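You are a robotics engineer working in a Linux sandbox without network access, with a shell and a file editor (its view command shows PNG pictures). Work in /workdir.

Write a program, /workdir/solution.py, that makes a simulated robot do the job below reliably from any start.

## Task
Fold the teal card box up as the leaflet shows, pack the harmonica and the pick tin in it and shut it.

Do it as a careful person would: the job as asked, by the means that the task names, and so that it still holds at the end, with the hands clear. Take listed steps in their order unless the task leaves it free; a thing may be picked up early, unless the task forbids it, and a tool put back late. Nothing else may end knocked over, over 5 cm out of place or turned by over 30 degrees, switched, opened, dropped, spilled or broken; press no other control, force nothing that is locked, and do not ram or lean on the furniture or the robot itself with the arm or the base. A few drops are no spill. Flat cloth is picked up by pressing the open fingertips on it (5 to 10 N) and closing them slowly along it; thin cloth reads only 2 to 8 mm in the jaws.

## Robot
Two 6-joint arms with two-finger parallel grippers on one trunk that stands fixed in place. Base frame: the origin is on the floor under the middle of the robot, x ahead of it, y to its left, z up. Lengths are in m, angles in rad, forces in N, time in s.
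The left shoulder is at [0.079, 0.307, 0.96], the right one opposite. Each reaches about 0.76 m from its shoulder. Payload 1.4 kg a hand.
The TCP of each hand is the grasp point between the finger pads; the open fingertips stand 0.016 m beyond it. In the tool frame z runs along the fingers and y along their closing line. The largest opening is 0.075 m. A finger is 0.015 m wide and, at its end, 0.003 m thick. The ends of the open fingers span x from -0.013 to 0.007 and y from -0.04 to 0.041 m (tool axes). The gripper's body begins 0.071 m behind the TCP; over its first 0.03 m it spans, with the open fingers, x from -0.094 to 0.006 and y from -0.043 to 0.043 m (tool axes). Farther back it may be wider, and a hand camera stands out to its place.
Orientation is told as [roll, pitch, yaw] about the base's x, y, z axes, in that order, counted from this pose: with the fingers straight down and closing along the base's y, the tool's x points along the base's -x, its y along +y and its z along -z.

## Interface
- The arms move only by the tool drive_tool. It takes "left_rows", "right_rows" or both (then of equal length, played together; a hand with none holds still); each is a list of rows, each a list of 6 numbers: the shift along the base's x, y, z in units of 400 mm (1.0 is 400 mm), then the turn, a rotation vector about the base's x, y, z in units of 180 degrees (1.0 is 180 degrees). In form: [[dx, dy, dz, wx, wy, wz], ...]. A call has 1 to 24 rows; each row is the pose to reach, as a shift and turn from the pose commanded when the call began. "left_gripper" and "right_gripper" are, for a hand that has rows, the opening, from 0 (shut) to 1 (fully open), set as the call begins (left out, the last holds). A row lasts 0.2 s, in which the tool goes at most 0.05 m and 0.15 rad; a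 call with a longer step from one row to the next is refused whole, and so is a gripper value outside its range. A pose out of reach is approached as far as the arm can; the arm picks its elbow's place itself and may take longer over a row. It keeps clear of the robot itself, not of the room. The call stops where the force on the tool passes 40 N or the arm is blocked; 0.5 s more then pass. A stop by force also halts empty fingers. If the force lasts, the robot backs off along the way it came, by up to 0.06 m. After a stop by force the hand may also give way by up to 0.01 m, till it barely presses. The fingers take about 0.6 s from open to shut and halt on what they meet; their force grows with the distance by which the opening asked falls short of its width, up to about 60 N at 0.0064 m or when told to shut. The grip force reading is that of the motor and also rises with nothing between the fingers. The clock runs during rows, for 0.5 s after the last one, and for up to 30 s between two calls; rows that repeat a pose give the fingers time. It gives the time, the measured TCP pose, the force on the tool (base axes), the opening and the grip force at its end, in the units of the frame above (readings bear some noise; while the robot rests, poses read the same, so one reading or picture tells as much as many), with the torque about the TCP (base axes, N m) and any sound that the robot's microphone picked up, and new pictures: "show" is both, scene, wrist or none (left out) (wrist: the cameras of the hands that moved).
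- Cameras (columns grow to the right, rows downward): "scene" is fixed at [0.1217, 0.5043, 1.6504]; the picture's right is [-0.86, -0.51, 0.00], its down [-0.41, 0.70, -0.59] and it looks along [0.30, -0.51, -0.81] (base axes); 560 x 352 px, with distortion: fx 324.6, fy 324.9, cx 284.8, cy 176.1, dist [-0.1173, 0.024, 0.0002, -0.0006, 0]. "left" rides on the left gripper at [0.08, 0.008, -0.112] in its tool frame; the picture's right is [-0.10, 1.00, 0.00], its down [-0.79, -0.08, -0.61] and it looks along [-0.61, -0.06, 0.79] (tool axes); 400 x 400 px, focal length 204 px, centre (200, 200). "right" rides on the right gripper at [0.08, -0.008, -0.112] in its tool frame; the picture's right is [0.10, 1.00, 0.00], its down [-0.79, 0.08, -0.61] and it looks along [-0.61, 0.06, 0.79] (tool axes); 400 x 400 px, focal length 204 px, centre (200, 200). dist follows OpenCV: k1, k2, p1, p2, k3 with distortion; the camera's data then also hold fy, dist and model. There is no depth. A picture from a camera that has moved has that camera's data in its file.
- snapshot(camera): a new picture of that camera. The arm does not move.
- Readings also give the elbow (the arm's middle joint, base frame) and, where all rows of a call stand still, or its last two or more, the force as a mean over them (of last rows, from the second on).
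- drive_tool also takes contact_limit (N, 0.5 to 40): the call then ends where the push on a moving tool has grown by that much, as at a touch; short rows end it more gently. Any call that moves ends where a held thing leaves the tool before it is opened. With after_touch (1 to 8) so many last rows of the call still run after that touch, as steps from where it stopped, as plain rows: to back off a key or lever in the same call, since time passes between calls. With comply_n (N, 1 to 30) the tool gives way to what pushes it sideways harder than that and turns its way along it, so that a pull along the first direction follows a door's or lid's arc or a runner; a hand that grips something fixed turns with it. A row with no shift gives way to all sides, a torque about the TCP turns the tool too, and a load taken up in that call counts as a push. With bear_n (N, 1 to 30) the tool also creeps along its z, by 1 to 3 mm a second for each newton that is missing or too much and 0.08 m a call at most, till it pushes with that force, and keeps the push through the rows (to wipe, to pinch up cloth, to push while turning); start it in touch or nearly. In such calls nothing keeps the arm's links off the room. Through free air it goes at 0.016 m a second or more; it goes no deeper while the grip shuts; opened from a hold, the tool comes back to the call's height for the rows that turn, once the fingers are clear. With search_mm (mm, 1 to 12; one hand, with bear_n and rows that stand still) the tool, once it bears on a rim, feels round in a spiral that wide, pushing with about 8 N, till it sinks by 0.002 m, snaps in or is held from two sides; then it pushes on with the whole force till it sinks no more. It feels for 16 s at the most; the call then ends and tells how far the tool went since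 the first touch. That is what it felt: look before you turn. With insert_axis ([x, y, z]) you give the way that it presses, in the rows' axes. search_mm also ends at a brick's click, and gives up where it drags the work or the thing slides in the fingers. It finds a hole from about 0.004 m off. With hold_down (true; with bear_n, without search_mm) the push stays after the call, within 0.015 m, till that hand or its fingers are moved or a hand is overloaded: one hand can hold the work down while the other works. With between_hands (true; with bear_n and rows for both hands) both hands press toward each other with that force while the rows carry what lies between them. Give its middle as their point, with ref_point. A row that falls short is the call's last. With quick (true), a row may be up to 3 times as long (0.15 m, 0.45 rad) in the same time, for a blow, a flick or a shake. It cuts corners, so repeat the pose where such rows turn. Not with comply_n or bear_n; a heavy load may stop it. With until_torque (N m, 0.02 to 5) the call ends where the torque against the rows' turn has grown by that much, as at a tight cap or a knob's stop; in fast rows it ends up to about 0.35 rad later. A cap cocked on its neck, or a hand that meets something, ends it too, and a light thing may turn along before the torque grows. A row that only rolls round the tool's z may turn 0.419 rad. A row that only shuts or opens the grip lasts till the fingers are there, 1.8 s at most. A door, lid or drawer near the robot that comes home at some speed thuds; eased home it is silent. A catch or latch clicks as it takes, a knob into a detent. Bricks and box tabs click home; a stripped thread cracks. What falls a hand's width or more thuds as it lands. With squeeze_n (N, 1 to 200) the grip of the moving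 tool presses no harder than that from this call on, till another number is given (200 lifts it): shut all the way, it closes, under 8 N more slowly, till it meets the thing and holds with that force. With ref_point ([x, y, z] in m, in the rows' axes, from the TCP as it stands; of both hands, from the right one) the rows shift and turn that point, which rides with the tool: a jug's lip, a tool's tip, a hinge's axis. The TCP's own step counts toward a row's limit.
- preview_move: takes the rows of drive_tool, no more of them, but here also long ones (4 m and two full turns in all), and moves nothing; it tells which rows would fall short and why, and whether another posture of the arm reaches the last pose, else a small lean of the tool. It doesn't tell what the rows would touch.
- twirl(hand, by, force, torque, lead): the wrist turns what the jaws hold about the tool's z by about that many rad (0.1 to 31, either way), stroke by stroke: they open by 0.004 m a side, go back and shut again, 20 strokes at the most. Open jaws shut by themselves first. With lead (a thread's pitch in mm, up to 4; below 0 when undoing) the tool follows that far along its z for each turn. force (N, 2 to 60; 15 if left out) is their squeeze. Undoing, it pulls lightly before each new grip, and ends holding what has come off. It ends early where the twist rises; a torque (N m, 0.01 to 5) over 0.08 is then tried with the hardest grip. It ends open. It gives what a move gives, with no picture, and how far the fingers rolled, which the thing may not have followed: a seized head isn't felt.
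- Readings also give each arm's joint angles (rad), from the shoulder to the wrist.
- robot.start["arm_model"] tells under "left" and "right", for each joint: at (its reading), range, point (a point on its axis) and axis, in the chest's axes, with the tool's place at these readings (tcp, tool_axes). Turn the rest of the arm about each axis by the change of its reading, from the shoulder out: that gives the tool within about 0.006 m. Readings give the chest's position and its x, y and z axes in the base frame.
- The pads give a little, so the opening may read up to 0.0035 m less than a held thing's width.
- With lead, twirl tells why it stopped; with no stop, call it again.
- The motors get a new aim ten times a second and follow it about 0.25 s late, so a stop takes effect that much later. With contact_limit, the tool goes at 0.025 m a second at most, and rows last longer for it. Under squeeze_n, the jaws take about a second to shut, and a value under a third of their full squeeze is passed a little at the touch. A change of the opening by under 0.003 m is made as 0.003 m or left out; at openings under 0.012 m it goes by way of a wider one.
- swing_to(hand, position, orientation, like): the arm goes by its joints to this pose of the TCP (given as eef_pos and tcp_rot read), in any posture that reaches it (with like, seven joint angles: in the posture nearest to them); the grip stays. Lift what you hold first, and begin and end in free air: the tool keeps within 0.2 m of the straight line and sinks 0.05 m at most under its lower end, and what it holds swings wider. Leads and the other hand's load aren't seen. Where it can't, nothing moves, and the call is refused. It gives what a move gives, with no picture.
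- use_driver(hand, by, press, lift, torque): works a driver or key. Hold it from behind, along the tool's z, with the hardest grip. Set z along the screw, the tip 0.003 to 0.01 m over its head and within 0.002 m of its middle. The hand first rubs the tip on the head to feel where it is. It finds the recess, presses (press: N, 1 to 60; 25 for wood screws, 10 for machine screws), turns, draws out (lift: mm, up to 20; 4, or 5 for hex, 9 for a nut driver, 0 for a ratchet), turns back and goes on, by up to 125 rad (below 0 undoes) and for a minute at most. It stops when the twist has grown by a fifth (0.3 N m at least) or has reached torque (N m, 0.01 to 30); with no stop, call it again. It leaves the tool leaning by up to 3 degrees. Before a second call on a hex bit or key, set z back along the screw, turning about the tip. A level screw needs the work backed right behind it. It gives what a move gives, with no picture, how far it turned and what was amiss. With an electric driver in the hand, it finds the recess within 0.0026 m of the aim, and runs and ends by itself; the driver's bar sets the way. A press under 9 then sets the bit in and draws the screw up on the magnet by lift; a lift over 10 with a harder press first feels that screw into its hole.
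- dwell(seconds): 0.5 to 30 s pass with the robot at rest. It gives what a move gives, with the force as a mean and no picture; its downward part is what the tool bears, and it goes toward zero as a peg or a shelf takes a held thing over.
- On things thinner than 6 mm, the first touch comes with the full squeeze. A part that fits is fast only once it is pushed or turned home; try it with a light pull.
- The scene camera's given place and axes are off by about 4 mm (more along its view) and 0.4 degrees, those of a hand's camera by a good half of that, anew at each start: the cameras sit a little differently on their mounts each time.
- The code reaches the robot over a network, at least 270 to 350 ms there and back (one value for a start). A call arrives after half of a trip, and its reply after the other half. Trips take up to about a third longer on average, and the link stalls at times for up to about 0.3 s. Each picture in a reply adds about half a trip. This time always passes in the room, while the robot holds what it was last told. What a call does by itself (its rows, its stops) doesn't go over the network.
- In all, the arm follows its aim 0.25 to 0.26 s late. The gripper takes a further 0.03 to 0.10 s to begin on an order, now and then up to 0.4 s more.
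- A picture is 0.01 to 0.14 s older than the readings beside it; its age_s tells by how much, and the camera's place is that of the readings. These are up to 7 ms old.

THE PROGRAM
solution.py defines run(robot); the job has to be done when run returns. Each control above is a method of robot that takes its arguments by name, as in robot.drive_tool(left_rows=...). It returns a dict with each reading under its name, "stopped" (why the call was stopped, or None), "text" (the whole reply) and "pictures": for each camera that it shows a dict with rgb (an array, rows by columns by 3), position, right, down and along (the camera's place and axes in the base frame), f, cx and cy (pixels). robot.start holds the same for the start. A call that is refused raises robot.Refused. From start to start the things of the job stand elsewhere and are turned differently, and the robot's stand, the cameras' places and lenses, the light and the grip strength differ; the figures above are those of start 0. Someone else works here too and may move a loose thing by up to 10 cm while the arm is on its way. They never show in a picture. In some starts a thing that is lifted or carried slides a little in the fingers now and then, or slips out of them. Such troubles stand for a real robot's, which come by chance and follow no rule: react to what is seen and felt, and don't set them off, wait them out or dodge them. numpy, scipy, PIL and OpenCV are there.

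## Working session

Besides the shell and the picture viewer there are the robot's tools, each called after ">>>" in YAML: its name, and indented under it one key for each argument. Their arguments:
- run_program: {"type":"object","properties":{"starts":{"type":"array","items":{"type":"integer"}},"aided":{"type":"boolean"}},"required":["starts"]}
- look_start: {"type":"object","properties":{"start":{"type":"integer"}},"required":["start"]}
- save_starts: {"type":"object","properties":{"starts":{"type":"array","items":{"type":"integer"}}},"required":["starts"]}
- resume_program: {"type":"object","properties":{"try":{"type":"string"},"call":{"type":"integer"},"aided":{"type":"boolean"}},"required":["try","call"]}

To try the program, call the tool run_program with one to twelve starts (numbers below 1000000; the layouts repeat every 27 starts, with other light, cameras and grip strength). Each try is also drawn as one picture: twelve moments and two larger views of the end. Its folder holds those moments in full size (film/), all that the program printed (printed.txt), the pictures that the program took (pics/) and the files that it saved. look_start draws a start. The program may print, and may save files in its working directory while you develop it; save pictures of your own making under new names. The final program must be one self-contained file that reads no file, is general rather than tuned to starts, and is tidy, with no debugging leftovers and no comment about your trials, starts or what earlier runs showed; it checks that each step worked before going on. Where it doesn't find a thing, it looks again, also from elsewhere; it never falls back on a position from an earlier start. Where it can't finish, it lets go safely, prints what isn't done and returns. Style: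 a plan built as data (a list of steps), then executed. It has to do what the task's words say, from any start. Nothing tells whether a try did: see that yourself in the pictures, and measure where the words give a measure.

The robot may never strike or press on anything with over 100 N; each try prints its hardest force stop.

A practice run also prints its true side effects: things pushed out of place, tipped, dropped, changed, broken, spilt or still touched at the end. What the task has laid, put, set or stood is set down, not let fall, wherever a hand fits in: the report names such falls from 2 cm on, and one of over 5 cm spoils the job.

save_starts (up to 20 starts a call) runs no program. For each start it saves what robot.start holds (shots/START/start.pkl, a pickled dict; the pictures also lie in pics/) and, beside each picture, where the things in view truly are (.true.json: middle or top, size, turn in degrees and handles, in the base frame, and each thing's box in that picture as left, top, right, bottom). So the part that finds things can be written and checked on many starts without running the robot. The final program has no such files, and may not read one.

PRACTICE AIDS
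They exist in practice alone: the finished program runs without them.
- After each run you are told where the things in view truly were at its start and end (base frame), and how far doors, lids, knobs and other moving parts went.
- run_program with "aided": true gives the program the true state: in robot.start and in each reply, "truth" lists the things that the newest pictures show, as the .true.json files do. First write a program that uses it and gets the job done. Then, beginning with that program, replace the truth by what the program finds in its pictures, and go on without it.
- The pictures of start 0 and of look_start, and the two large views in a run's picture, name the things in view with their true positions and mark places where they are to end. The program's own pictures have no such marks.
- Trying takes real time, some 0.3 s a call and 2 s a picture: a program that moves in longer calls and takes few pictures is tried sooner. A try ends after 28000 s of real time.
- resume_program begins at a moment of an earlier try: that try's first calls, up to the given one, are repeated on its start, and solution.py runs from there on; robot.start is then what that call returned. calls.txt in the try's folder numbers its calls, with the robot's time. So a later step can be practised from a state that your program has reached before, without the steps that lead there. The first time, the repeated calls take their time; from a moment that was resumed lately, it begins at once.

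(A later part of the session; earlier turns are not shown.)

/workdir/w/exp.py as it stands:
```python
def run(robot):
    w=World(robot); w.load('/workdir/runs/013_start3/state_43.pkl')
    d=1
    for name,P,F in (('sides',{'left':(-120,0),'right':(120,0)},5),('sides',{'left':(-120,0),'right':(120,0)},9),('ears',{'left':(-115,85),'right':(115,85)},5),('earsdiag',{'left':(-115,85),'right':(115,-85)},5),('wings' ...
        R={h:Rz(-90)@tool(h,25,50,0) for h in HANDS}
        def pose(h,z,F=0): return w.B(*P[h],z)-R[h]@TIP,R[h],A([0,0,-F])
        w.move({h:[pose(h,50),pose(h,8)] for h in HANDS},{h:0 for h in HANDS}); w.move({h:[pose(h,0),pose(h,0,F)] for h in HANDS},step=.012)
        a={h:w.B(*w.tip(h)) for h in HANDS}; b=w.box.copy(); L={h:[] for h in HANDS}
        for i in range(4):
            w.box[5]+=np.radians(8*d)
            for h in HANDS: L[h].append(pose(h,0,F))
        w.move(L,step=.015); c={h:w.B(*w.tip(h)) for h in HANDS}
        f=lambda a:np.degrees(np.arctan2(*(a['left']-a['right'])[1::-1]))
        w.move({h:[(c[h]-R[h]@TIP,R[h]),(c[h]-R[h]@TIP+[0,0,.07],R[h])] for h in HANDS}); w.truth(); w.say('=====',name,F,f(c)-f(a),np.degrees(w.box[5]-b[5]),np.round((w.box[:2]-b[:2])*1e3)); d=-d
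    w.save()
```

```bash
cd /workdir; sed -n 300,570p v/p5_steps.py; cat v/p6_plan.py
```

```text
    """Folds the back wall up, and presses down the inner wall, which the tilt can lift a little."""
    tilt_box(job, 'back wall', (25, 20, 53), (7, 16, 26, 36, 46, 56, 66), 45, LID_PLACE)
    for way in (((75, 0), (56, 0), (49, 0)), ((48, 15),), ((48, 0), (75, 0))):
        job.move({hand: [job.at(SIDE[hand] * 56, -53, z, tool(hand, 25, 90), (0, 0, -force)) for z, force in way]
                  for hand in HANDS}, dict.fromkeys(HANDS, 0), step=0.02, hold=1)


BACK = ['back wall', 'lid']


# ---------------------------------------------------------------- the lid

def behind(slope, radius, above=0):
    """Y and Z of a point on, or above, the back wall and lid as they lie open at a slope."""
    c, s = cos_sin(slope)
    return 56.7 + radius * c - above * s, radius * s + above * c


def fold_wing(job, hand):
    """One hand presses the lid on the table while the other sweeps its wing flat."""
    side, other, slope = SIDE[hand], OTHER[hand], job.angle('back wall')
    wing, y = hand + ' lid wing', 168

    def on_lid(angle, above=0, force=0):
        lid_y, lid_z = behind(angle, 85)
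        return job.at(side * 5, lid_y, lid_z + 1 + above, tool(other, 27, 55), (0, 0, -force))

    def at(x, y, z, lean, force=NO_FORCE):
        return job.at(side * x, y, z, tool(hand, lean, 78), force)

    def arc(angle, radius, lean, force=0):
        c, s = cos_sin(angle)
        return at(82 + radius * c, y, radius * s + 2, lean, (-side * force * s, 0, force * c))

    job.go(hand, at(170, y, 100, 45), at(150, y, 45, 45), at(106, y, 5, 45), grip=0, step=0.04)
    job.go(other, on_lid(slope, 80), on_lid(slope, 5), grip=0)
    job.move({other: [on_lid(slope / 2, 0, 2), on_lid(0, 0, 5), on_lid(0, 0, 17)],
              hand: [at(100, y, 6, 45), at(100, y, 8, 45, (-side * 2, 0, 0.5))]}, step=0.02)
    job.go(hand, arc(35, 28, 45, 3.5), arc(65, 26, 42, 4), arc(95, 24, 37, 4.5), at(66, y, 23, 35, (-side * 5, 0, -1.5)),
           step=0.02, hold=1)
    job.steer({hand: unit(job.aim[hand].force)})
    job.go(hand, arc(152, 28, 35, 8), arc(176, 29, 35, 12), step=0.02, hold=2)
    job.go(hand, *[arc(angle, 33, 35) for angle in (165, 140, 110, 80)], at(110, y, 60, 35), at(135, y - 20, 120, 35))
    job.go(other, on_lid(0), on_lid(slope / 2), on_lid(slope, 5), on_lid(slope, 90))


def take_front_wall(job, hand, x, lean):
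    rot = tool(hand, lean, 90, 90)
    job.go(hand, job.at(SIDE[hand] * x, -53.2, 95, rot), job.at(SIDE[hand] * x, -53.2, 26, rot), grip=0.45)
    job.grip({hand: 0}, hold=4)


def leave_front_wall(job, hand):
    job.go(hand, job.aim[hand]._replace(force=NO_FORCE))
    job.grip({hand: 0.45})
    job.go(hand, *job.risen(hand, 0.095))


def fold_flap(job):
    """Raises the lid by its flap, and turns the flap down between the fingers."""
    rot = tool('left', 35, 90, 90)
    slope = job.angle('back wall') + 0.75 * job.angle('lid')

    def hook(angle, force, below=22, beyond=0, opening=0.8):
        y, z = behind(angle, 188)
        return job.at(-30, y + beyond, z - below, rot_x(np.interp(angle, (45, 80), (10, 0))) @ rot,
                      (0, -force, 0), fingertip(opening))

    def bent(angle, fold, depth=16):
        c, s = cos_sin(fold)
        return job.at(-30, *behind(angle, 150 + depth * c, depth * s), rot_x(angle - 90 + fold) @ rot)

    job.go('left', job.at(-150, 60, 170, tool('left', 35, 85, 45)), step=0.045)
    take_front_wall(job, 'right', 50, 44)
    job.go('right', job.aim['right']._replace(force=vec([0, 0, -3])))
    job.go('left', hook(slope, 0, -45, 16), hook(slope, 0, 22, 16), grip=0.8)
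    job.go('left', *map(hook, np.linspace(slope + 2, 86, 5), (3.5, 2.5, 1.5, 1, 1)), step=0.02)
    for opening in (0.55, 0.3, 0):
        job.go('left', hook(86, 1, opening=opening), grip=opening)
    job.go('left', *[bent(np.interp(fold, (0, 80), (86, 55)), fold) for fold in np.linspace(0, 115, 6)], hold=6)
    job.go('left', bent(48, 90), bent(48, 60))
    job.grip({'left': 0.3})
    job.go('left', bent(48, 60, 70), job.at(-120, 70, 190, tool('left', 25, 85, 70)))
    leave_front_wall(job, 'right')


def move_box(job, place):
    """Takes the box by its front wall and sets it down at a place."""
    job.step_aside('right')
    take_front_wall(job, 'left', 20, 22)
    start, held = job.box[:3].copy(), job.aim['left']
    way = []
    for share, lift in ((0, 0.003), (0.33, 0.003), (0.67, 0.003), (1, 0.003), (1, 0)):
        change = turn([0, 0, wrap(place[2] - start[2], 2 * np.pi) * share])
        centre = on_table(start + (place - start) * share, lift)
        way.append(Pose(centre + change @ (held.point - on_table(start)), change @ held.rot))
    job.go('left', *way, step=0.02, carrying=True)
    job.box[:3] = place
    leave_front_wall(job, 'left')
    job.go('left', *job.risen('left', 0.15))


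def shut_lid(job):
    """The left hand brings the lid over and down while the right one tucks its flap in."""
    x, finger, right_rot = 50, fingertip(-1.08), rot_x(49) @ tool('right', roll=-90)
    wall, lid = job.angle('back wall'), job.angle('lid')

    def on_lid(wall, lid, force=0, gap=0):
        c, s = cos_sin(wall + lid)
        point = vec(behind(wall, 46.9)) + vec([c, s]) * 72 + vec([s, -c]) * (1 + gap)
        lean = np.interp(wall + lid, (40, 60, 120, 135, 160, 180), (44, 50, 50, 47, 28, 12))
        return job.at(x, *point, rot_x(-lean) @ tool('left', 5, 90, 90), (0, -force * s, force * c), finger)

    def on_flap(lid, fold, force=0, gap=1):
        (c, s), (flap_c, flap_s) = cos_sin(lid), cos_sin(lid + fold - 90)
        point = vec([56.7 - 103.2 * s, 47.3 + 103.2 * c]) - vec([flap_c, flap_s]) * 27 + vec([-flap_s, flap_c]) * gap
        return job.at(x, *point, right_rot, (0, force * flap_s, -force * flap_c))

    def tuck(lid, fold, more):
        flap = on_flap(lid, fold, max(1.5, norm(job.aim['right'].force)) + more)
        held = on_lid(90, lid)._replace(force=np.r_[-flap.force[:2], np.interp(lid, (50, 64), (-2, -3.5))])
        job.move({'left': [held], 'right': [flap]}, step=0.015, hold=1)
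        job.steer({'right': unit(flap.force)}, beyond=0.003)

    behind_lid = on_lid(wall, lid, gap=22)
    job.move({'left': [behind_lid._replace(point=np.r_[behind_lid.point[:2], TABLE + 0.18])],
              'right': [job.at(86.5, -40, 120, right_rot)]}, {'left': 1, 'right': 0})
    job.go('right', job.at(86.5, -14, 60, right_rot), job.at(86.5, -14, 48, right_rot),
           job.at(86.5, -14, 48, right_rot, (1, 0, -14)))
    job.go('left', behind_lid._replace(point=behind_lid.point + job.axes() @ [0, 0.02, 0.045]), on_lid(wall, lid, gap=14))
    job.go('left', *[on_lid(angle, lid, 1.5) for angle in np.linspace(wall + 5, 90, 4)], step=0.02)
    job.go('left', *[on_lid(90, angle, 4) for angle in (15, 30, 40) if angle > lid], on_lid(90, 48, 3), step=0.012, hold=2)
    job.go('right', job.at(86.5, -14, 48, right_rot), job.at(88, -26, 58, right_rot), job.at(100, -85, 85, right_rot),
           job.at(x, -85, 120, right_rot), on_flap(48, 59, gap=14))
    job.move({'left': [on_lid(90, 50, 2.5)], 'right': [on_flap(50, 70, 2.5)]}, step=0.015)
    for lid, fold, more in ((53, 90, 1), (57, 110, 1), (64, 110, 0), (72, 108, 0)):
        tuck(lid, fold, more)
    job.move({'left': [on_lid(90, 76, 3)], 'right': [job.at(x, -75, 66, right_rot)]}, step=0.015)
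    job.move({'left': [on_lid(90, 88, 4)],
              'right': [job.at(70, -70, 76, right_rot), job.at(84, -36, 72, right_rot)]}, step=0.015)
    job.move({'left': [on_lid(90, 88)], 'right': [job.at(84, -36, 48, right_rot), job.at(84, -36, 48, right_rot, (0, 0, -13))]},
             step=0.012, hold=2)
    job.go('right', job.at(84, -36, 48, right_rot), job.at(84, -60, 70, right_rot), job.at(84, -90, 80, right_rot))
    job.go('left', *[on_lid(90, lid, gap=2) for lid in (85, 70, 55, 40)], on_lid(70, 40, gap=20), step=0.02)
    job.move({hand: job.risen(hand, 0.17) for hand in HANDS})


# ---------------------------------------------------------------- the harmonica and the pick tin

Grasp = namedtuple('Grasp', 'rot heading lean opening')


def footprint(name, thing):
    """Points along a thing's middle line; it covers half its width around them."""
    kind = KINDS[name]
    return thing.xy + np.outer(np.linspace(-0.5, 0.5, 5) * (kind.length - kind.width), cos_sin(thing.heading))


def clearance(job, name, thing):
    """How far a thing lies from the blank's whole course and from where the hands will work."""
    places = [job.box[:3]]
    for _ in range(5):
        places += [next_place(places[-1], share) for share in (0.25, 0.5, 0.75, 1)]
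    points = footprint(name, thing)
    course = np.concatenate([(EDGE[::4] @ turn([0, 0, place[2]]).T)[:, :2] + place[:2] for place in places])
    return min(norm(course - points[:, None]).min(), abs(points[:, 1]).min() - 0.19) - KINDS[name].width / 2


def obstacles(job, name):
    """Points over which a finger cannot come down: the box's raised panels and the other thing."""
    card = placed(panel_frames(job.box), EDGE, EDGE_OWNER)
    ring = vec(cos_sin(np.arange(0, 360, 20))).T
    others = [point + ring * KINDS[other].width / 2
              for other, thing in job.things.items() if other != name for point in footprint(other, thing)]
    return np.concatenate([card[card[:, 2] > TABLE + 0.008, :2], *others])


def grasp_for(job, name, thing):
    """The best way to take a thing across its width: upright, and with room for the fingers."""
    kind, options, around = KINDS[name], [], obstacles(job, name)
    toward = to_shoulder(kind.hand, thing.xy)
    is_round = kind.length == kind.width
    for heading in heading_of(toward) + np.arange(-75, 76, 15) if is_round else thing.heading + vec([0, 180]):
        fingers = thing.xy + np.outer((1, -1), cos_sin(heading + 90)) * (kind.width / 2 + 0.008)
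        room = min(norm(around - fingers[:, None]).min(), 0.025)
        for lean in range(0, 50, 5):
            rot = leaning(toward, lean) @ level_tool(heading)
            joints, miss = job.arm[kind.hand].solve(Pose(on_table(thing.xy, 0.004), rot))
            cost = miss * 2e4 + lean + 100 * abs(rot[2, 1]) + 3 * abs(joints[5]) - 2000 * room
            options.append((cost, Grasp(rot, heading, lean, min(kind.width + 0.008 + 0.8 * room, MAX_OPENING))))
            if miss < 1e-4:
                break
    return min(options, key=lambda option: option[0])[1]


def take(job, name):
    """Grasps a thing, looking at it once more from close by."""
    kind = KINDS[name]
    hand = kind.hand
    job.step_aside(OTHER[hand])
    for _ in range(4):
        thing = job.things[name]
        grasp = grasp_for(job, name, thing)
        job.go(hand, *[Pose(on_table(thing.xy, z), grasp.rot) for z in (0.13, 0.075)], grip=1, step=0.045)
        job.find(name, near=thing)
        if norm(job.things[name].xy - thing.xy) < 0.02 and abs(wrap(job.things[name].heading - thing.heading, 180)) < 15:
            break
    thing = job.things[name]
    grasp = grasp_for(job, name, thing)
    lowest = 0.004 + abs(grasp.rot[2, 1]) * grasp.opening / 2
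    job.go(hand, *[Pose(on_table(thing.xy, z), grasp.rot) for z in (0.06, 0.04, 0.025, 0.012, lowest)],
           grip=grasp.opening / MAX_OPENING, step=0.02)
    if job.true_pose(hand).point[2] > TABLE + lowest + 0.009:
        raise Hitch('the fingers did not get down beside the ' + name)
    job.grip({hand: 0}, hold=4)
    if abs(job.width(hand) - kind.width + 0.001) > 0.005:
        raise Hitch('the fingers missed the ' + name)
    return grasp


def carry(job, name, goal, lift):
    """Takes a thing over to a place and sets it down there, or else puts it back."""
    kind = KINDS[name]
    hand, grasp, thing = kind.hand, take(job, name), job.things[name]
    held, along = job.true_pose(hand), vec([*cos_sin(grasp.heading), 0])
    foot = on_table(held.point + along * (along @ (on_table(thing.xy) - held.point)))
    spot, level = TIP + (foot - held.point) @ held.rot, turn(along * np.arcsin(held.rot[2, 1])) @ grasp.rot
    easy = heading_of(to_shoulder(hand, (thing.xy + goal.xy) / 2))
    swivel = wrap(goal.heading - easy) - wrap(grasp.heading - easy)

    def on_way(share, height, force=0):
        return Pose(on_table(foot[:2] + (goal.xy - foot[:2]) * share, height), rot_z(swivel * share) @ level,
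                    vec([0, 0, -force]), spot)

    def set_down(start, end):
        job.go(hand, *[on_way(share, lift) for share in (start, 0.5, end)], carrying=True)
        if job.width(hand) < kind.width - 0.006:
            raise Hitch(f'the {name} slipped out')
        job.go(hand, on_way(end, 0.009), on_way(end, 0, 1.5), step=0.012, carrying=True)
        return job.true_pose(hand, spot).point[2] < TABLE + 0.012

    job.things[name] = goal if set_down(0, 1) or not set_down(1, 0) else thing
    job.grip({hand: (kind.width + 0.008) / MAX_OPENING})
    job.go(hand, *job.risen(hand, 0.09))
    job.find(name, near=job.things[name])


def set_aside(job, name):
    """Lays a thing beside the work place, out of the blank's way."""
    y = -SIDE[KINDS[name].hand]
    spots = [Thing(vec([x, y * far]), 180) for x in (0.4, 0.44) for far in (0.25, 0.28, 0.31, 0.34)]
    spot = max(spots, key=lambda s: min(clearance(job, name, s), 0.05) - 0.05 * norm(s.xy - job.things[name].xy))
    carry(job, name, spot, 0.015)


def pack(job, name):
    if grasp_for(job, name, job.things[name]).lean > 15:
        set_aside(job, name)
    x, y, heading = KINDS[name].in_box
    carry(job, name, Thing(on_blank(job.box, vec([x, y, 0]) / 1000)[:2], heading + np.degrees(job.box[2])), 0.064)


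def is_packed(job, name):
    x, y, _ = vec([job.in_box(on_table(point)) for point in footprint(name, job.things[name])]).T
    half = KINDS[name].width * 500
    return abs(x).max() + half < 80 and y.min() - half > -44 and y.max() + half < 56


# ---------------------------------------------------------------- the plan

# outcomes: the angles that a try may leave, the one intended first; place: where the box has to lie for it
Step = namedtuple('Step', 'name act is_done outcomes place tries', defaults=((), None, 3))


def folded(panels, least, most=180):
    return lambda job: all(least <= job.angle(panel) <= most for panel in panels)


def either(panels, *angles):
    return [dict(zip(panels, np.atleast_1d(option))) for option in angles]


def is_clear(job, name):
    return name in job.things and clearance(job, name, job.things[name]) > 0.015


def is_creased(job):
    return job.angle('front wall') > 40 and job.angle('wall top') + job.angle('inner wall') > 30


def is_locked(job):
    return is_standing(job.box) and job.clicks > 0


PLAN = [
    Step('find the blank', find_blank, lambda job: job.box is not None, None),
    *[Step(f'find the {name}', partial(Job.find, name=name), lambda job, name=name: name in job.things, None)
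      for name in KINDS],
    *[Step(f'clear the {name} away', partial(set_aside, name=name), partial(is_clear, name=name)) for name in KINDS],
    Step('lay the blank in place', slide_blank, partial(lies_at, place=WORK_PLACE), tries=12),
    *[Step(f'fold the {hand} side up', partial(fold_side, hand=hand), folded([hand + ' side'], 81),
           either([hand + ' side', *ears_of(hand)], (85, -10, -10), (55, 0, 0)), WORK_PLACE, 5) for hand in HANDS],
    *[Step(f'fold the {hand} ears in', partial(fold_ears, hand=hand), folded(ears_of(hand), SHUT_EAR),
           either(ears_of(hand), (85, 85)), WORK_PLACE) for hand in HANDS],
    Step('start the front wall', start_front_wall, folded(['front wall'], 15), either(FRONT, (24, 1, 1)), WORK_PLACE),
    Step('fold the wall top over', crease_wall_top, is_creased, CREASED, WORK_PLACE),
    Step('lock the inner wall', lock_front_wall, is_locked,
         [LOCKED, *CREASED, *either(FRONT, (52, 52, 58))], WORK_PLACE, 5),
    Step('fold the back wall up', start_back_wall, folded(['back wall'], 18), either(BACK, (23, 5))),
    *[Step(f'fold the {hand} wing', partial(fold_wing, hand=hand), folded([hand + ' lid wing'], 88),
           either([hand + ' lid wing'], 94, 60), LID_PLACE) for hand in HANDS],
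    Step('fold the lid flap', fold_flap, folded(['lid flap'], 45),
         either(BACK + ['lid flap'], (35, 8, 58), (35, 8, 20), (45, 25, 58)), LID_PLACE),
    *[Step(f'pack the {name}', partial(pack, name=name), partial(is_packed, name=name), tries=4) for name in KINDS],
    Step('turn the box', partial(move_box, place=SHUT_PLACE), partial(lies_at, place=SHUT_PLACE)),
    Step('shut the lid', shut_lid, folded(BACK, 82, 100),
         either(BACK + ['lid flap'], (89, 92, 88), (47, 45, 62), (85, 75, 95), (45, 25, 58))),
]


def attempt(job, step, act):
    """Does one thing for a step, lets go if it goes wrong, and looks at what has come of it."""
    outcomes = step.outcomes
    try:
        outcomes = act(job) or outcomes
    except (Hitch, job.robot.Refused) as trouble:
        print(f'{step.name}: {trouble}')
        job.let_go()
    if outcomes is not None:
        job.look(outcomes)


def carry_out(job, step):
    """Tries a step until its check holds; tells whether it does."""
    for _ in range(step.tries):
        if step.is_done(job):
            return True
        if step.place is not None and not lies_at(job, step.place, 0.025, 10):
            attempt(job, step._replace(outcomes=()), partial(shift_box, place=step.place))
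        attempt(job, step, step.act)
    return step.is_done(job)


def run(robot):
    job, left_to_do = Job(robot), list(PLAN)
    try:
        while left_to_do and carry_out(job, left_to_do[0]):
            del left_to_do[0]
    except (Hitch, robot.Refused) as trouble:
        print(f'{left_to_do[0].name}: {trouble}')
    if left_to_do:
        job.let_go()
        print('Not done:', '; '.join(step.name for step in left_to_do))
    else:
        print('The box is folded, packed and shut.')
```

```bash
cd /workdir; cat v/dev.py; cat v/S v/L; cat v/t7.py; cat v/crop.py; cat v/exp.py
```

```text
# ================================================================ development only
import pickle, time, os, traceback
from scipy.spatial import ConvexHull
np.set_printoptions(precision=3,suppress=True,linewidth=200)
CFG=dict(resume=None,stop=None,use_truth=False,item_truth=False,check=True,only=None,spy=False)
_log=open('log.txt','w'); REC=[]; N=[0]; STEP=['']
import builtins
def say(*a): builtins.print(*a,file=_log,flush=True)
def short(n): return ''.join(w[0] for w in n.split())
def fmt(v): return ','.join(f'{a:.0f}' for a in v)
_call=Hands.call
def call(self,control,**k):
    try: o=_call(self,control,**k)
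    except self.robot.Refused as e: say('  REFUSED',control,str(e)[:300]); raise
    N[0]+=1
    if control=='snapshot': return o
    extra=[l for l in o['text'].split('\n') if not l.startswith(('left','right','chest','time:','stops so far')) or 'out of reach' in l]
    m=f"#{N[0]} {o['time']:.0f}s "
    for h in HANDS:
        if h+'_rows' in k or k.get('hand')==h:
            if self.box is None or control!='drive_tool': m+=f"{control[:5]} {h[0]} {fmt(self.true_pose(h).point*1e3)} "
            else: a=self.aim[h]; m+=f"{h[0]} {fmt(self.tip(h,a.spot))} aim {fmt(self.in_box(a.point))} f {fmt(a.force@self.axes())} w{o[h+'_width']*1e3:.1f} | "
    say(m,*extra); return o
Hands.call=call
_view=Job.view
def view(self,c):
    V=_view(self,c); V.truth={t['name']:t for t in self.reading.get('truth',[])}; V.n=N[0]
    REC.append(dict(kind='view',n=N[0],step=STEP[0],name=c,picture=V.picture,reading={k:v for k,v in V.reading.items() if k not in('pictures','truth','text','arm_model')},camera=tuple(V.camera),truth=V.truth,box=None if self.box is None else self.box.copy()))
    return V
Job.view=view
def true_state(self,views):
    T={}; s=self.box.copy()
    for V in views: T.update(V.truth)
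    b=T.get('teal card box')
    if b: s[:2]=b['centre'][:2]; s[2]+=np.radians(wrap(b['yaw']-np.degrees(s[2])))
    known=[]
    for n in SLOT:
        if 'teal card box '+n in T: s[SLOT[n]]=np.radians(T['teal card box '+n]['now']); known.append(n)
    return s,known,b
def show_state(s,known=SLOT): return f'({s[0]*1e3:.0f},{s[1]*1e3:.0f},{np.degrees(s[2]):.1f}) '+' '.join(f'{short(n)}={np.degrees(s[SLOT[n]]):.0f}' for n in known if abs(s[SLOT[n]])>.03)
_track=Job.track
def track(self,views,loose,*a,**k):
    prior=self.box.copy(); t=time.time(); r=_track(self,views,loose,*a,**k); t=time.time()-t
    REC.append(dict(kind='track',ns=[V.n for V in views],prior=prior,loose=list(loose),step=STEP[0],args=(a,k),result=self.box.copy()))
    if any(V.truth for V in views):
        s,known,b=true_state(self,views); d=self.box-s
        say('   TRUE',show_state(s,known),'' if b is None else f"tilt {b['tilt']}" if b['tilt'] else '','' if b else 'NOBOX')
        say(f'   err ({d[0]*1e3:.1f},{d[1]*1e3:.1f},{np.degrees(d[2]):.1f})',*[f'{short(n)}{np.degrees(d[SLOT[n]]):+.0f}' for n in known if abs(d[SLOT[n]])>.05],f'[{t:.1f}s]',f'share {r:.2f}')
        if CFG['use_truth']: self.box=s
    else: say('   SEEN',show_state(self.box),f'[{t:.1f}s]',f'share {r:.2f}')
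    return r
Job.track=track
_cal=Job.calibrate
def calibrate(self,views):
    t=time.time(); r=_cal(self,views); say('calibrated',len(r),'of',len(views),show_state(self.box),f'[{time.time()-t:.1f}s]')
    for h in HANDS: say('  ',h,np.round(np.degrees(self.arm[h].offset),1),np.round(self.arm[h].mount*1e3,1))
    if views[0].truth: s=true_state(self,views[-4:])[0]; say('   err',np.round((self.box-s)[:3]*[1e3,1e3,57.3],1))
    return r
Job.calibrate=calibrate
def find_truth(self,name,near=None):
    for c in (KINDS[name].hand,'scene',OTHER[KINDS[name].hand]):
        t=self.view(c).truth.get(name)
        if t: self.things[name]=Thing(vec(t['centre'][:2]),t['yaw']); say('   ITEM',name,t['centre'],t['yaw'],t['tilt'],'in box',fmt(self.in_box(vec(t['centre'])))); return
    say('   ITEM unseen',name)
    if near is None: raise Hitch('unseen')
_spot=spot_thing
def spot_thing(view,kind,centre,span):
    sc,th=_spot(view,kind,centre,span); name=[n for n in KINDS if KINDS[n] is kind][0]; t=view.truth.get(name)
    say(f'   SPOT #{view.n} {name} {sc:.2f} at {fmt(th.xy*1e3)} {th.heading}',f"true {fmt(vec(t['centre'])*1e3)} {t['yaw']} tilt {t['tilt']}" if t else ''); return sc,th
_HC={}
def hand_geo(w):
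    k=round(w*1e3)
    if k not in _HC:
        P=[]; E=[]
        for h in hand_hulls(k*1e-3)+CAMERA_HULLS:
            c=ConvexHull(h); E.append(c.equations)
            for tri in c.simplices:
                for a,b in ((0,1),(1,2),(0,2)): P.append(np.linspace(h[tri[a]],h[tri[b]],5))
        _HC[k]=(np.unique(np.round(np.concatenate(P),4),axis=0),E)
    return _HC[k]
def hull_dist(P,pose,w):
    L=(P-pose.point)@pose.rot; return min((L@e[:,:3].T+e[:,3]).max(1).min() for e in hand_geo(w)[1])
_drive=Hands.drive
def drive(self,rows,grips):
    if CFG['check'] and self.box is not None:
        W={h:grips[h+'_gripper']*.075 if h+'_gripper' in grips else self.width(h) for h in HANDS}; n=len(next(iter(rows.values()))); idx=sorted(set(list(range(0,n,3))+[n-1])); worst=(1,0); msg={}
        C={h:self.arm[h].commands([rows[h][i] for i in idx],read_joints(self.reading,h)) if h in rows else [self.command[h]]*len(idx) for h in HANDS}
        for j,i in enumerate(idx):
            a,b=C['left'][j],C['right'][j]
            if norm(a.point-b.point)<.25: worst=min(worst,(min(hull_dist(hand_geo(W['left'])[0]@a.rot.T+a.point,b,W['right']),hull_dist(hand_geo(W['right'])[0]@b.rot.T+b.point,a,W['left'])),i))
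            for h in rows:
                p=about(rows[h][i],np.zeros(3)); G=hand_geo(W[h])[0]; low=(G[G[:,2]<0]@p.rot.T+p.point)[:,2].min()-TABLE
                if low<.002: msg[h+' table']=f'{low*1e3:.0f}@{i}'
                c,wr=p.point+p.rot@[.08,0,-.112],p.point+p.rot@[-.044,0,-.24]
                if c[0]<.19 or wr[0]<.19: msg[h+' body']=f'{c[0]:.2f},{wr[0]:.2f}@{i}'
                q,e=self.arm[h].solve(rows[h][i],np.clip(read_joints(self.reading,h),self.arm[h].low,self.arm[h].high))
                if e>.002: msg[h+' reach']=f'{e*1e3:.0f}@{i}/{n} {np.round(q,2)}'
        if worst[0]<.022: msg['hands']=f'{worst[0]*1e3:.0f}@{worst[1]}/{n}'
        if msg: say('  !!',msg)
    r=_drive(self,rows,grips)
    if CFG['spy'] and any(k in STEP[0] for k in CFG['spy']):
        V=[self.view(h) for h in rows]; s,known,b=true_state(self,V); say('      spy',show_state(s,[n for n in known if abs(s[SLOT[n]]-self.box[SLOT[n]])>.04]),b and b['tilt'] or '')
    return r
Hands.drive=drive
def dump(job,index):
    d={k:v for k,v in job.__dict__.items() if k not in('robot','reading','arm','aim','command','things')}
    d['arm']={h:a.__dict__ for h,a in job.arm.items()}
    for k in('aim','command','things'): d[k]={h:tuple(p) for h,p in getattr(job,k).items()}
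    pickle.dump((index,N[0],d),open(f'state_{N[0]}.pkl','wb'))
def load(robot,f):
    index,N[0],d=pickle.load(open(f,'rb')); job=Job.__new__(Job); job.__dict__.update(d); job.robot=robot; job.reading=robot.start; job.__dict__.setdefault('squeeze',200)
    job.arm={h:Arm.__new__(Arm) for h in HANDS}
    for h in HANDS: job.arm[h].__dict__.update(d['arm'][h])
    for k,c in(('aim',Pose),('command',Pose),('things',Thing)): setattr(job,k,{h:c(*p) for h,p in d[k].items()})
    return index,job
def find_state(robot):
    import glob
    if robot.start['time']==0: return None
    out=[]
    for f in glob.glob('/workdir/runs/*/calls.txt'):
        d=os.path.dirname(f)
        if int(os.path.basename(d)[:3])<68: continue
        for l in open(f):
            w=l.split()
            if len(w)>1 and w[0].isdigit() and abs(float(w[1])-robot.start['time'])<.26 and os.path.exists(f'{d}/state_{w[0]}.pkl'):
                c=pickle.load(open(f'{d}/state_{w[0]}.pkl','rb'))[2]['command']
                out.append((abs(float(w[1])-robot.start['time'])+5*sum(norm(c[h][0]-vec(robot.start[h+'_eef_pos'])) for h in HANDS),f'{d}/state_{w[0]}.pkl'))
    return min(out)[1]
def run(robot):
    if CFG['item_truth']: Job.find=find_truth
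    t0=time.time()
    if CFG['resume']=='auto': CFG['resume']=find_state(robot); say('resume',CFG['resume'])
    first,job=load(robot,CFG['resume']) if CFG['resume'] else (0,Job(robot))
    try:
        if CFG['only']: return CFG['only'](job)
        if CFG.get('first'): first=[CFG['first'] in p.name for p in PLAN].index(True)
        for index,step in list(enumerate(PLAN))[first:]:
            if CFG['stop'] and CFG['stop'] in step.name: break
            STEP[0]=step.name; act=step.act
            def act(job,act=act): dump(job,index); say(f'== [{N[0]}] {step.name} (real {time.time()-t0:.0f}s)'); return act(job)
            if not carry_out(job,step._replace(act=act,tries=min(step.tries,CFG.get('tries',99)) if step.tries<9 else step.tries)): say('FAILED',step.name); print('FAILED',step.name); job.let_go(); break
        else: say('ALL DONE'); print('ALL DONE')
        dump(job,index)
    except Exception as e: say(traceback.format_exc()[-900:]); builtins.print("CRASH",repr(e))
    finally: pickle.dump(REC,open('rec.pkl','wb')); say(f'real {time.time()-t0:.0f}s')
import builtins
def print(*a): say('PRINT',*a); builtins.print(*a)
#!/bin/bash
# S run : steps that were repeated, troubles, and the wall top's angle over time
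for d in /workdir/runs/$1*; do echo "## $(basename $d) $(grep '^==' $d/log.txt | sed 's/== \[[0-9]*\] //;s/ (real.*//' | uniq -c | awk '$1>1{$1=$1; printf "%s; ",$0}') wt: $(grep TRUE $d/log.txt | grep -o 'wt=[0-9]*' | cut -c4- | uniq | tr '\n' ' ')"; grep -E 'PRINT|REFUSED|Traceback|passed its limit|out of reach|blocked|thud' $d/log.txt | grep -v 'ALL DONE' | cut -c1-200; done
#!/bin/bash
# L run [grep-pattern] : log of a run
for d in /workdir/runs/$1*; do echo "##### $d"; grep -E "${2:-.}" $d/log.txt | cut -c1-${3:-190}; done
exec(open('/workdir/v/off.py').read())
# t7.py runs... : regression of recognise
OUT={p.name:p.outcomes for p in PLAN}; OUT['roll the front wall over']=OUT['lock the inner wall']
for run in sys.argv[1:]:
    V,T=load_rec(run); last=None; tr=None; tt=0; lo=1
    for i,t in enumerate(T):
        views=[mkview(V[n]) for n in t['ns']]; s=t['prior'].copy()
        if last is not None: s[3:]=last[3:]
        tr=truth_state(np.r_[s[:3],s[3:] if tr is None else tr[3:]],views); t0=time.time()
        if 'lay' in t['step'] or 'clear' in t['step']: continue
        if abs(tr[:2]-s[:2]).max()>.07: break
        r=recognise(views,s,OUT[t['step']] if t['loose'] else (),*t['args'][0]); d=r.state-tr; last=r.state; t0=time.time()-t0; tt+=t0; lo=min(lo,r.share)
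        d[SLOT['inner wall']]+=d[SLOT['wall top']]; d[SLOT['wall top']]/=4
        bad=[f'{short(n)}{np.degrees(d[SLOT[n]]):+.0f}' for n in SLOT if abs(d[SLOT[n]])>.11]
        if bad or r.share<.85 or t0>8: print(run,i,t['step'][:20],*bad,f'share {r.share:.2f}',[short(n) for n in r.doubtful],f'{t0:.1f}s',flush=True)
    print(run,'n',len(T),f'time {tt:.0f} lowest share {lo:.2f}',flush=True)
import pickle,numpy as np,cv2,sys
run,name,ns=sys.argv[1],sys.argv[2],sys.argv[3:]
import glob
R=[r for r in pickle.load(open(glob.glob(f'/workdir/runs/{run}*/rec.pkl')[0],'rb')) if r['kind']=='view' and name in r['truth'] and (not ns or str(r['n']) in ns)]
ims=[]
for r in R[:32]:
    p=r['picture']; t=r['truth'][name]
    im=np.array(p['rgb']).astype('uint8')
    v=np.array(t['centre'])-p['position']; u=p['cx']+p['f']*(v@p['right'])/(v@p['along']); w=p['cy']+p['f']*(v@p['down'])/(v@p['along'])
    s=int(p['f']*0.065/(v@p['along'])); im=cv2.copyMakeBorder(im,400,400,400,400,0)[int(w)+400-s:int(w)+400+s,int(u)+400-s:int(u)+400+s]
    im=cv2.resize(im,(160,160),interpolation=cv2.INTER_CUBIC); cv2.putText(im,f"{r['n']}{r['name'][0]}",(2,12),0,.45,(255,255,0)); ims.append(im)
while len(ims)%8: ims.append(ims[0]*0)
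cv2.imwrite('/workdir/v/m.png',np.vstack([np.hstack(ims[i:i+8]) for i in range(0,len(ims),8)])[:,:,::-1])
def looks(job,name):
    hand=KINDS[name].hand; job.go(hand,job.risen(hand,0.18)[1],grip=0)
    for x,y,roll in LOOKOUTS[:4]:
        job.swing(hand,Pose(on_table((x,-y*SIDE[hand]),0.2),FACING@tool(hand,10,20,roll))); job.view(hand)
    find_truth(job,name); th=job.things[name]; g=grasp_for(job,name,th)
    job.go(hand,*[Pose(on_table(th.xy,z),g.rot) for z in (0.13,0.075)],grip=1,step=.045); job.view(hand)
def drops(job):
    Job.find=find_truth
    for name,axis,angle,z in (('harmonica',0,72,.026),)*2+(('pick tin',1,-80,.03),)*2:
        hand=KINDS[name].hand; say('DROP',name)
        try:
            try: take(job,name)
            except Hitch as e: say(e)
            a=job.aim[hand]; up=a._replace(point=on_table((.42,-.25*SIDE[hand]),z+.04)); rot=turn(a.rot[:,axis]*np.radians(angle))@a.rot
            job.go(hand,a._replace(point=a.point+[0,0,.05]),up,Pose(up.point,rot),Pose(on_table(up.point,z),rot),hold=2)
            job.view('scene'); job.grip({hand:job.width(hand)/.075+.12}); job.go(hand,Pose(on_table(up.point,z+.005)-rot[:,2]*.05,rot)); looks(job,name)
        except (Hitch,job.robot.Refused) as e: say('trouble',e); job.let_go()
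```

```bash
cd /workdir; mv v/exp.py w/exp_drops.py; v/mk "resume='auto',stop='pack the harm',spy=['lid flap']"; grep '^==' runs/086_start37/log.txt | tail -6; grep '^==' runs/086_start38/log.txt | tail -5;  grep '^==' runs/086_start35/log.txt | tail -7
```

```text
== [169] fold the back wall up (real 576s)
== [181] fold the left wing (real 639s)
== [192] fold the right wing (real 680s)
== [203] fold the lid flap (real 720s)
== [222] fold the lid flap (real 796s)
== [241] fold the lid flap (real 871s)
== [267] pack the pick tin (real 923s)
== [280] turn the box (real 960s)
== [291] shut the lid (real 989s)
== [320] shut the lid (real 1078s)
== [359] shut the lid (real 1200s)
== [192] fold the left wing (real 630s)
== [202] fold the right wing (real 666s)
== [212] fold the lid flap (real 704s)
== [231] pack the harmonica (real 775s)
== [243] pack the harmonica (real 805s)
== [276] pack the harmonica (real 887s)
== [297] pack the harmonica (real 933s)
```

>>> resume_program:
  try: "086_start37"
  call: 203
  aided: true

```text
start 37: the program ran to its end; ended at 483 s after 37 calls; force stops 0; side effects: none; picture: runs/091_start37/film.png
truly, at the start (base frame, m): teal card box middle [0.359, 0.052, 0.751], turned -68.0 degrees; harmonica middle [0.432, 0.291, 0.76], turned -129.0 degrees; teal card box inside top [0.361, 0.052, 0.753], turned -68.0 degrees; pick tin middle [0.408, -0.26, 0.759], turned -81.0 degrees; teal card box right front ear middle [0.325, -0.081, 0.751], turned to -0.0 degrees (shut 90.0, open 0.0); teal card box right side middle [0.401, -0.05, 0.751], turned to -0.0 degrees (shut 90.0, open 0.0); teal card box wall top middle [0.26, 0.011, 0.751], turned to -0.0 degrees (shut 90.0, open 0.0); teal card box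 inner wall middle [0.236, 0.001, 0.751], turned to -0.0 degrees (shut 90.0, open 0.0); teal card box front wall middle [0.285, 0.021, 0.751], turned to -0.0 degrees (shut 90.0, open 0.0); teal card box right back ear middle [0.475, -0.019, 0.751], turned to 0.0 degrees (shut 90.0, open 0.0); teal card box back wall middle [0.433, 0.082, 0.751], turned to -0.0 degrees (shut 90.0, open 0.0); teal card box left front ear middle [0.241, 0.122, 0.751], turned to -0.0 degrees (shut 90.0, open 0.0); teal card box right lid wing middle [0.543, 0.021, 0.751], turned to 0.0 degrees (shut 90.0, open 0.0); teal card box left side middle [0.317, 0.154, 0.751], turned to -0.0 degrees (shut 90.0, open 0.0); teal card box lid middle [0.503, 0.111, 0.751], turned to -0.0 degrees (shut 90.0, open 0.0); teal card box left back ear middle [0.391, 0.184, 0.751], turned to 0.0 degrees (shut 90.0, open 0.0)
truly, at the end (base frame, m): teal card box middle [0.35, 0.004, 0.751], turned -91.0 degrees; teal card box inside top [0.352, 0.004, 0.753], turned -91.0 degrees; pick tin middle [0.408, -0.26, 0.759], turned -81.0 degrees; teal card box left lid wing middle [0.473, 0.083, 0.828], turned to 93.7 degrees (shut 90.0, open 0.0); teal card box lid flap middle [0.514, 0.002, 0.87], turned to 57.3 degrees (shut 90.0, open 0.0); teal card box right side middle [0.349, -0.082, 0.775], turned to 89.2 degrees (shut 90.0, open 0.0); teal card box right lid wing middle [0.471, -0.079, 0.828], turned to 93.8 degrees (shut 90.0, open 0.0); teal card box left back ear middle [0.407, 0.064, 0.775], turned to 84.1 degrees (shut 90.0, open 0.0); teal card box left side middle [0.352, 0.091, 0.775], turned to 89.2 degrees (shut 90.0, open 0.0); teal card box lid middle [0.482, 0.002, 0.815], turned to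 11.6 degrees (shut 90.0, open 0.0); teal card box wall top middle [0.297, 0.005, 0.799], turned to 88.4 degrees (shut 90.0, open 0.0); teal card box right back ear middle [0.405, -0.057, 0.775], turned to 84.4 degrees (shut 90.0, open 0.0); teal card box inner wall middle [0.301, 0.005, 0.776], turned to 90.7 degrees (shut 90.0, open 0.0); teal card box front wall middle [0.293, 0.005, 0.775], turned to 89.4 degrees (shut 90.0, open 0.0); teal card box back wall middle [0.427, 0.003, 0.765], turned to 33.9 degrees (shut 90.0, open 0.0); orange t-shirt middle [0.635, 0.369, 0.784], its own corners (two of the hem, then the upper outer ends) [[0.714, 0.373, 0.751], [0.644, 0.361, 0.751], [0.581, 0.464, 0.751], [0.688, 0.307, 0.751]], the middle of its top edge [0.554, 0.381, 0.76], 17% lying open
truly, parts that move: teal card box right front ear turns from 90 (shut) to 0 (open) degrees: -0 at the start, -27.9 to 149.5 on the way, 89.6 at the end; teal card box right side turns from 90 (shut) to 0 (open) degrees: -0 at the start, -0 to 146.6 on the way, 89.2 at the end; teal card box wall top turns from 90 (shut) to 0 (open) degrees: -0 at the start, -0 to 89.7 on the way, 88.4 at the end; teal card box inner wall turns from 90 (shut) to 0 (open) degrees: -0 at the start, -0 to 106.5 on the way, 90.7 at the end; teal card box front wall turns from 90 (shut) to 0 (open) degrees: -0 at the start, -0 to 91.4 on the way, 89.4 at the end; teal card box right back ear turns from 90 (shut) to 0 (open) degrees: 0 at the start, -27.9 to 148.9 on the way, 84.4 at the end; teal card box back wall turns from 90 (shut) to 0 (open) degrees: -0 at the start, -0.6 to 70 on the way, 33.9 at the end; teal card box left front ear turns from 90 (shut) to 0 (open) degrees: -0 at the start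, -25.7 to 149.5 on the way, 89.6 at the end
```

```bash
cd /workdir; v/L 091 'spy|TRUE|==|PRINT|FAILED' 160; tail -1 solution.py
```

```text
##### /workdir/runs/091_start37
== [203] fold the lid flap (real 0s)
      spy (351,4,-91.0)  
      spy (351,4,-91.0)  
      spy (351,4,-91.0) wt=90 
      spy (351,4,-91.0) wt=90 
      spy (351,4,-91.0) wt=90 bw=10 
      spy (350,4,-91.0) lbe=88 wt=90 bw=65 l=27 
      spy (350,4,-91.0) rbe=88 lbe=88 wt=90 bw=68 l=25 1
      spy (350,4,-91.0) rbe=88 lbe=88 wt=90 bw=69 l=24 1
      spy (350,4,-91.0) rbe=88 wt=90 bw=70 l=21 lf=-2 1
      spy (350,4,-91.0) lbe=85 wt=90 bw=39 l=18 lf=112 
      spy (350,4,-91.0) wt=90 bw=37 l=14 lf=57 
      spy (350,4,-91.0) wt=90 bw=34 l=12 lf=57 
      spy (350,4,-91.0) lbe=84 wt=90 bw=34 
      spy (350,4,-91.0) lbe=84 wt=90 bw=34 
      spy (350,4,-91.0) lbe=84 bw=34 
      spy (350,4,-91.0) bw=34 lf=57 
      spy (350,4,-91.0) lbe=84 l=12 lf=57 
   TRUE (350,4,-91.0) rs=89 ls=89 rfe=90 rbe=84 lbe=84 fw=89 wt=88 iw=91 l=12 lf=57 rlw=94 llw=94  
CFG.update(resume='auto',stop='pack the harm',spy=['lid flap'])
```

```bash
cd /workdir; v/mk "resume='auto',spy=['shut the lid'],tries=1"
```

```text
(no output)
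```

>>> resume_program:
  try: "086_start38"
  call: 291
  aided: true

```text
start 38: the program ran to its end; ended at 654 s after 60 calls; force stops 0; side effects: none; picture: runs/092_start38/film.png
truly, at the start (base frame, m): teal card box middle [0.505, 0.017, 0.751], turned -152.0 degrees; harmonica middle [0.491, 0.293, 0.76], turned -26.0 degrees; teal card box inside top [0.506, 0.015, 0.753], turned -152.0 degrees; pick tin middle [0.475, -0.259, 0.759], turned -88.0 degrees; teal card box right side middle [0.408, -0.036, 0.751], turned to -0.0 degrees (shut 90.0, open 0.0); teal card box right front ear middle [0.369, 0.037, 0.751], turned to -0.0 degrees (shut 90.0, open 0.0); teal card box right back ear middle [0.446, -0.106, 0.751], turned to 0.0 degrees (shut 90.0, open 0.0); teal card box right lid wing middle [0.492, -0.169, 0.751], turned to 0.0 degrees (shut 90.0, open 0.0); teal card box front wall middle [0.467, 0.087, 0.751], turned to -0.0 degrees (shut 90.0, open 0.0); teal card box wall top middle [0.454, 0.111, 0.751], turned to -0.0 degrees (shut 90.0, open 0.0); teal card box back wall middle [0.543, -0.054, 0.751], turned to -0.0 degrees (shut 90.0, open 0.0); teal card box inner wall middle [0.441, 0.134, 0.751], turned to -0.0 degrees (shut 90.0, open 0.0); teal card box lid middle [0.578, -0.12, 0.751], turned to -0.0 degrees (shut 90.0, open 0.0); teal card box lid flap middle [0.612, -0.182, 0.751], turned to 0.0 degrees (shut 90.0, open 0.0); teal card box left side middle [0.602, 0.069, 0.751], turned to -0.0 degrees (shut 90.0, open 0.0); teal card box left front ear middle [0.563, 0.141, 0.751], turned to -0.0 degrees (shut 90.0, open 0.0)
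truly, at the end (base frame, m): teal card box middle [0.392, -0.027, 0.751], turned -1.0 degrees; harmonica middle [0.367, -0.016, 0.763], turned 24.0 degrees; teal card box inside top [0.393, -0.025, 0.753], turned -1.0 degrees; pick tin middle [0.439, -0.034, 0.762], turned 47.0 degrees; teal card box lid flap middle [0.393, 0.035, 0.899], turned to 61.3 degrees (shut 90.0, open 0.0); teal card box right lid wing middle [0.474, 0.038, 0.841], turned to 92.5 degrees (shut 90.0, open 0.0); teal card box lid middle [0.393, 0.056, 0.839], turned to 43.1 degrees (shut 90.0, open 0.0); teal card box wall top middle [0.392, -0.08, 0.799], turned to 88.0 degrees (shut 90.0, open 0.0); teal card box front wall middle [0.392, -0.083, 0.775], turned to 89.4 degrees (shut 90.0, open 0.0); teal card box left lid wing middle [0.312, 0.04, 0.841], turned to 92.4 degrees (shut 90.0, open 0.0); teal card box right back ear middle [0.453, 0.028, 0.775], turned to 86.5 degrees (shut 90.0, open 0.0); teal card box back wall middle [0.393, 0.045, 0.77], turned to 50.8 degrees (shut 90.0, open 0.0); teal card box right side middle [0.479, -0.027, 0.775], turned to 89.4 degrees (shut 90.0, open 0.0); teal card box left side middle [0.306, -0.026, 0.775], turned to 89.2 degrees (shut 90.0, open 0.0); teal card box left back ear middle [0.333, 0.029, 0.775], turned to 86.3 degrees (shut 90.0, open 0.0); orange t-shirt middle [0.735, 0.369, 0.784], its own corners (two of the hem, then the upper outer ends) [[0.814, 0.373, 0.751], [0.744, 0.361, 0.751], [0.681, 0.464, 0.751], [0.788, 0.307, 0.751]], the middle of its top edge [0.654, 0.381, 0.76], 17% lying open
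truly, parts that move: teal card box right side turns from 90 (shut) to 0 (open) degrees: -0 at the start, -0 to 89.4 on the way, 89.4 at the end; teal card box right front ear turns from 90 (shut) to 0 (open) degrees: -0 at the start, -0 to -0 on the way, -0 at the end; teal card box right back ear turns from 90 (shut) to 0 (open) degrees: 0 at the start, 0 to 90.1 on the way, 86.5 at the end; teal card box right lid wing turns from 90 (shut) to 0 (open) degrees: 0 at the start, 0 to 93.2 on the way, 92.5 at the end; teal card box front wall turns from 90 (shut) to 0 (open) degrees: -0 at the start, -0 to 89.4 on the way, 89.4 at the end; teal card box wall top turns from 90 (shut) to 0 (open) degrees: -0 at the start, -0 to 88 on the way, 88 at the end; teal card box back wall turns from 90 (shut) to 0 (open) degrees: -0 at the start, -0 to 90.5 on the way, 50.8 at the end; teal card box inner wall turns from 90 (shut) to 0 (open) degrees: -0 at the start, -0 to 91.1 on the way, 91.1 at the end
FAILED shut the lid
```

```bash
cd /workdir; v/L 092 '.' 190
```

```text
##### /workdir/runs/092_start38
resume /workdir/runs/086_start38/state_291.pkl
== [291] shut the lid (real 0s)
#292 593s l 49,165,177 aim 50,164,180 f 0,0,0 w75.0 | r 85,-40,121 aim 87,-40,120 f 0,0,0 w0.0 | 
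      spy (390,-21,-1.0)  
#295 596s r 87,-19,40 aim 87,-14,48 f 1,0,-14 w0.0 | 
      spy (390,-21,-1.0)  
#297 598s l 50,161,65 aim 50,159,62 f 0,0,0 w75.0 | 
      spy (390,-21,-1.0)  
#299 601s l 47,57,117 aim 50,57,119 f 0,-1,-0 w74.8 | 
      spy (390,-21,-1.0) rbe=89 lbe=89 bw=83 l=6 
#301 604s l 47,4,95 aim 50,4,96 f -0,-2,-2 w75.0 | 
      spy (389,-22,-1.0) rbe=90 lbe=90 bw=90 l=46 
#303 608s r 49,-53,120 aim 50,-50,122 f 0,0,0 w0.0 | 
      spy (389,-22,-1.0) rbe=90 lbe=90 bw=90 l=46 
#305 610s l 48,1,92 aim 50,2,94 f -0,-2,-2 w75.0 | r 50,-48,101 aim 50,-46,101 f 0,1,-2 w0.0 | 
      spy (390,-24,-2.0) rbe=90 lbe=90 bw=90 l=49 lf=77 
#308 612s l 48,-1,89 aim 50,-0,91 f -0,-3,-2 w74.8 | r 50,-45,88 aim 50,-43,88 f 0,3,-2 w0.0 | 
      spy (390,-24,-2.0) rbe=90 lbe=90 bw=89 l=55 lf=94 
#311 614s r 50,-44,87 aim 50,-43,88 f 0,3,-3 w0.0 | 
      spy (390,-24,-2.0) rbe=89 lbe=89 bw=88 l=57 lf=96 
  !! {'hands': '10@2/3'}
#313 616s l 47,-4,84 aim 50,-3,87 f 0,-5,-3 w74.8 | r 50,-35,83 aim 50,-37,77 f -0,5,-1 w0.0 | 
      spy (390,-19,1.0) rbe=89 lbe=89 bw=84 l=69 lf=91 
  !! {'hands': '7@0/2'}
#316 618s l 47,-8,78 aim 50,-8,79 f -0,-5,-4 w74.8 | r 51,-38,75 aim 50,-40,66 f 0,5,-1 w0.0 | 
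      spy (391,-19,1.0) rbe=89 lbe=89 bw=85 l=74 lf=90 
  !! {'hands': '1@2/3'}
#319 621s l 46,-9,77 aim 50,-11,70 f -0,-5,-4 w74.5 | r 54,-42,64 aim 50,-42,52 f 0,5,-0 w0.0 | 
      spy (391,-19,1.0) rbe=89 lbe=89 bw=85 l=74 lf=91 
  !! {'hands': '14@0/4'}
#322 623s l 49,-14,77 aim 50,-13,65 f 0,-1,-3 w75.0 | r 47,-74,62 aim 50,-75,66 f 0,0,0 w0.0 | 
      spy (392,-24,-0.0) rbe=89 lbe=89 bw=86 l=73 lf=92 
  !! {'hands': '20@4/5'}
#325 626s l 49,-13,76 aim 50,-15,50 f -0,-0,-4 w75.0 | r 86,-41,75 aim 84,-36,72 f 0,0,0 w0.0 | 
      spy (392,-24,-0.0) rbe=89 lbe=89 bw=85 l=74 lf=90 
  !! {'hands': '17@0/9'}
#328 630s l 50,-15,77 aim 50,-15,50 f 0,0,0 w74.8 | r 82,-41,40 aim 84,-36,48 f 0,0,-13 w0.0 | 
      spy (392,-25,-0.0) rbe=89 lbe=89 bw=85 l=74 lf=90 
#331 632s r 82,-88,75 aim 84,-90,80 f 0,0,0 w0.0 | 
      spy (392,-26,-1.0) rbe=89 lbe=89 bw=85 l=74 lf=90 
#333 636s l 50,67,116 aim 50,68,119 f 0,0,0 w75.0 | 
      spy (392,-26,-1.0) rbe=87 bw=53 l=44 
#335 638s l 49,93,164 aim 50,94,170 f 0,0,0 w75.0 | r 82,-88,166 aim 84,-90,170 f 0,0,0 w0.0 | 
      spy (392,-27,-1.0) bw=51 l=43 
#338 643s l 59,90,177 aim 59,90,180 f 0,0,0 w0.0 | r -0,-90,179 aim 1,-90,180 f 0,0,0 w0.0 | 
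      spy (392,-27,-1.0) bw=51 l=43 
   TRUE (392,-27,-1.0) rs=89 ls=89 rbe=86 lbe=86 fw=89 wt=88 bw=51 l=43 lf=61 rlw=92 llw=92  
   err (-1.7,2.1,0.6) lf-4 rlw+4 [2.2s] share 0.95
FAILED shut the lid
PRINT FAILED shut the lid
#343 648s l 56,95,177 aim 57,96,180 f 0,0,0 w0.0 | r -3,-84,179 aim -2,-84,180 f 0,0,0 w0.0 | 
      spy (392,-27,-1.0) lf=61 rlw=92 llw=92 
#346 650s l 56,96,178 aim 57,96,180 f 0,0,0 w26.0 | r -3,-85,178 aim -2,-84,180 f 0,0,0 w26.0 | 
      spy (392,-27,-1.0) lf=61 rlw=92 llw=92 
#349 652s l 56,96,178 aim 57,96,180 f 0,0,0 w26.0 | r -3,-85,178 aim -2,-84,180 f 0,0,0 w26.0 | 
      spy (392,-27,-1.0) lf=61 rlw=92 llw=92 
real 109s
```

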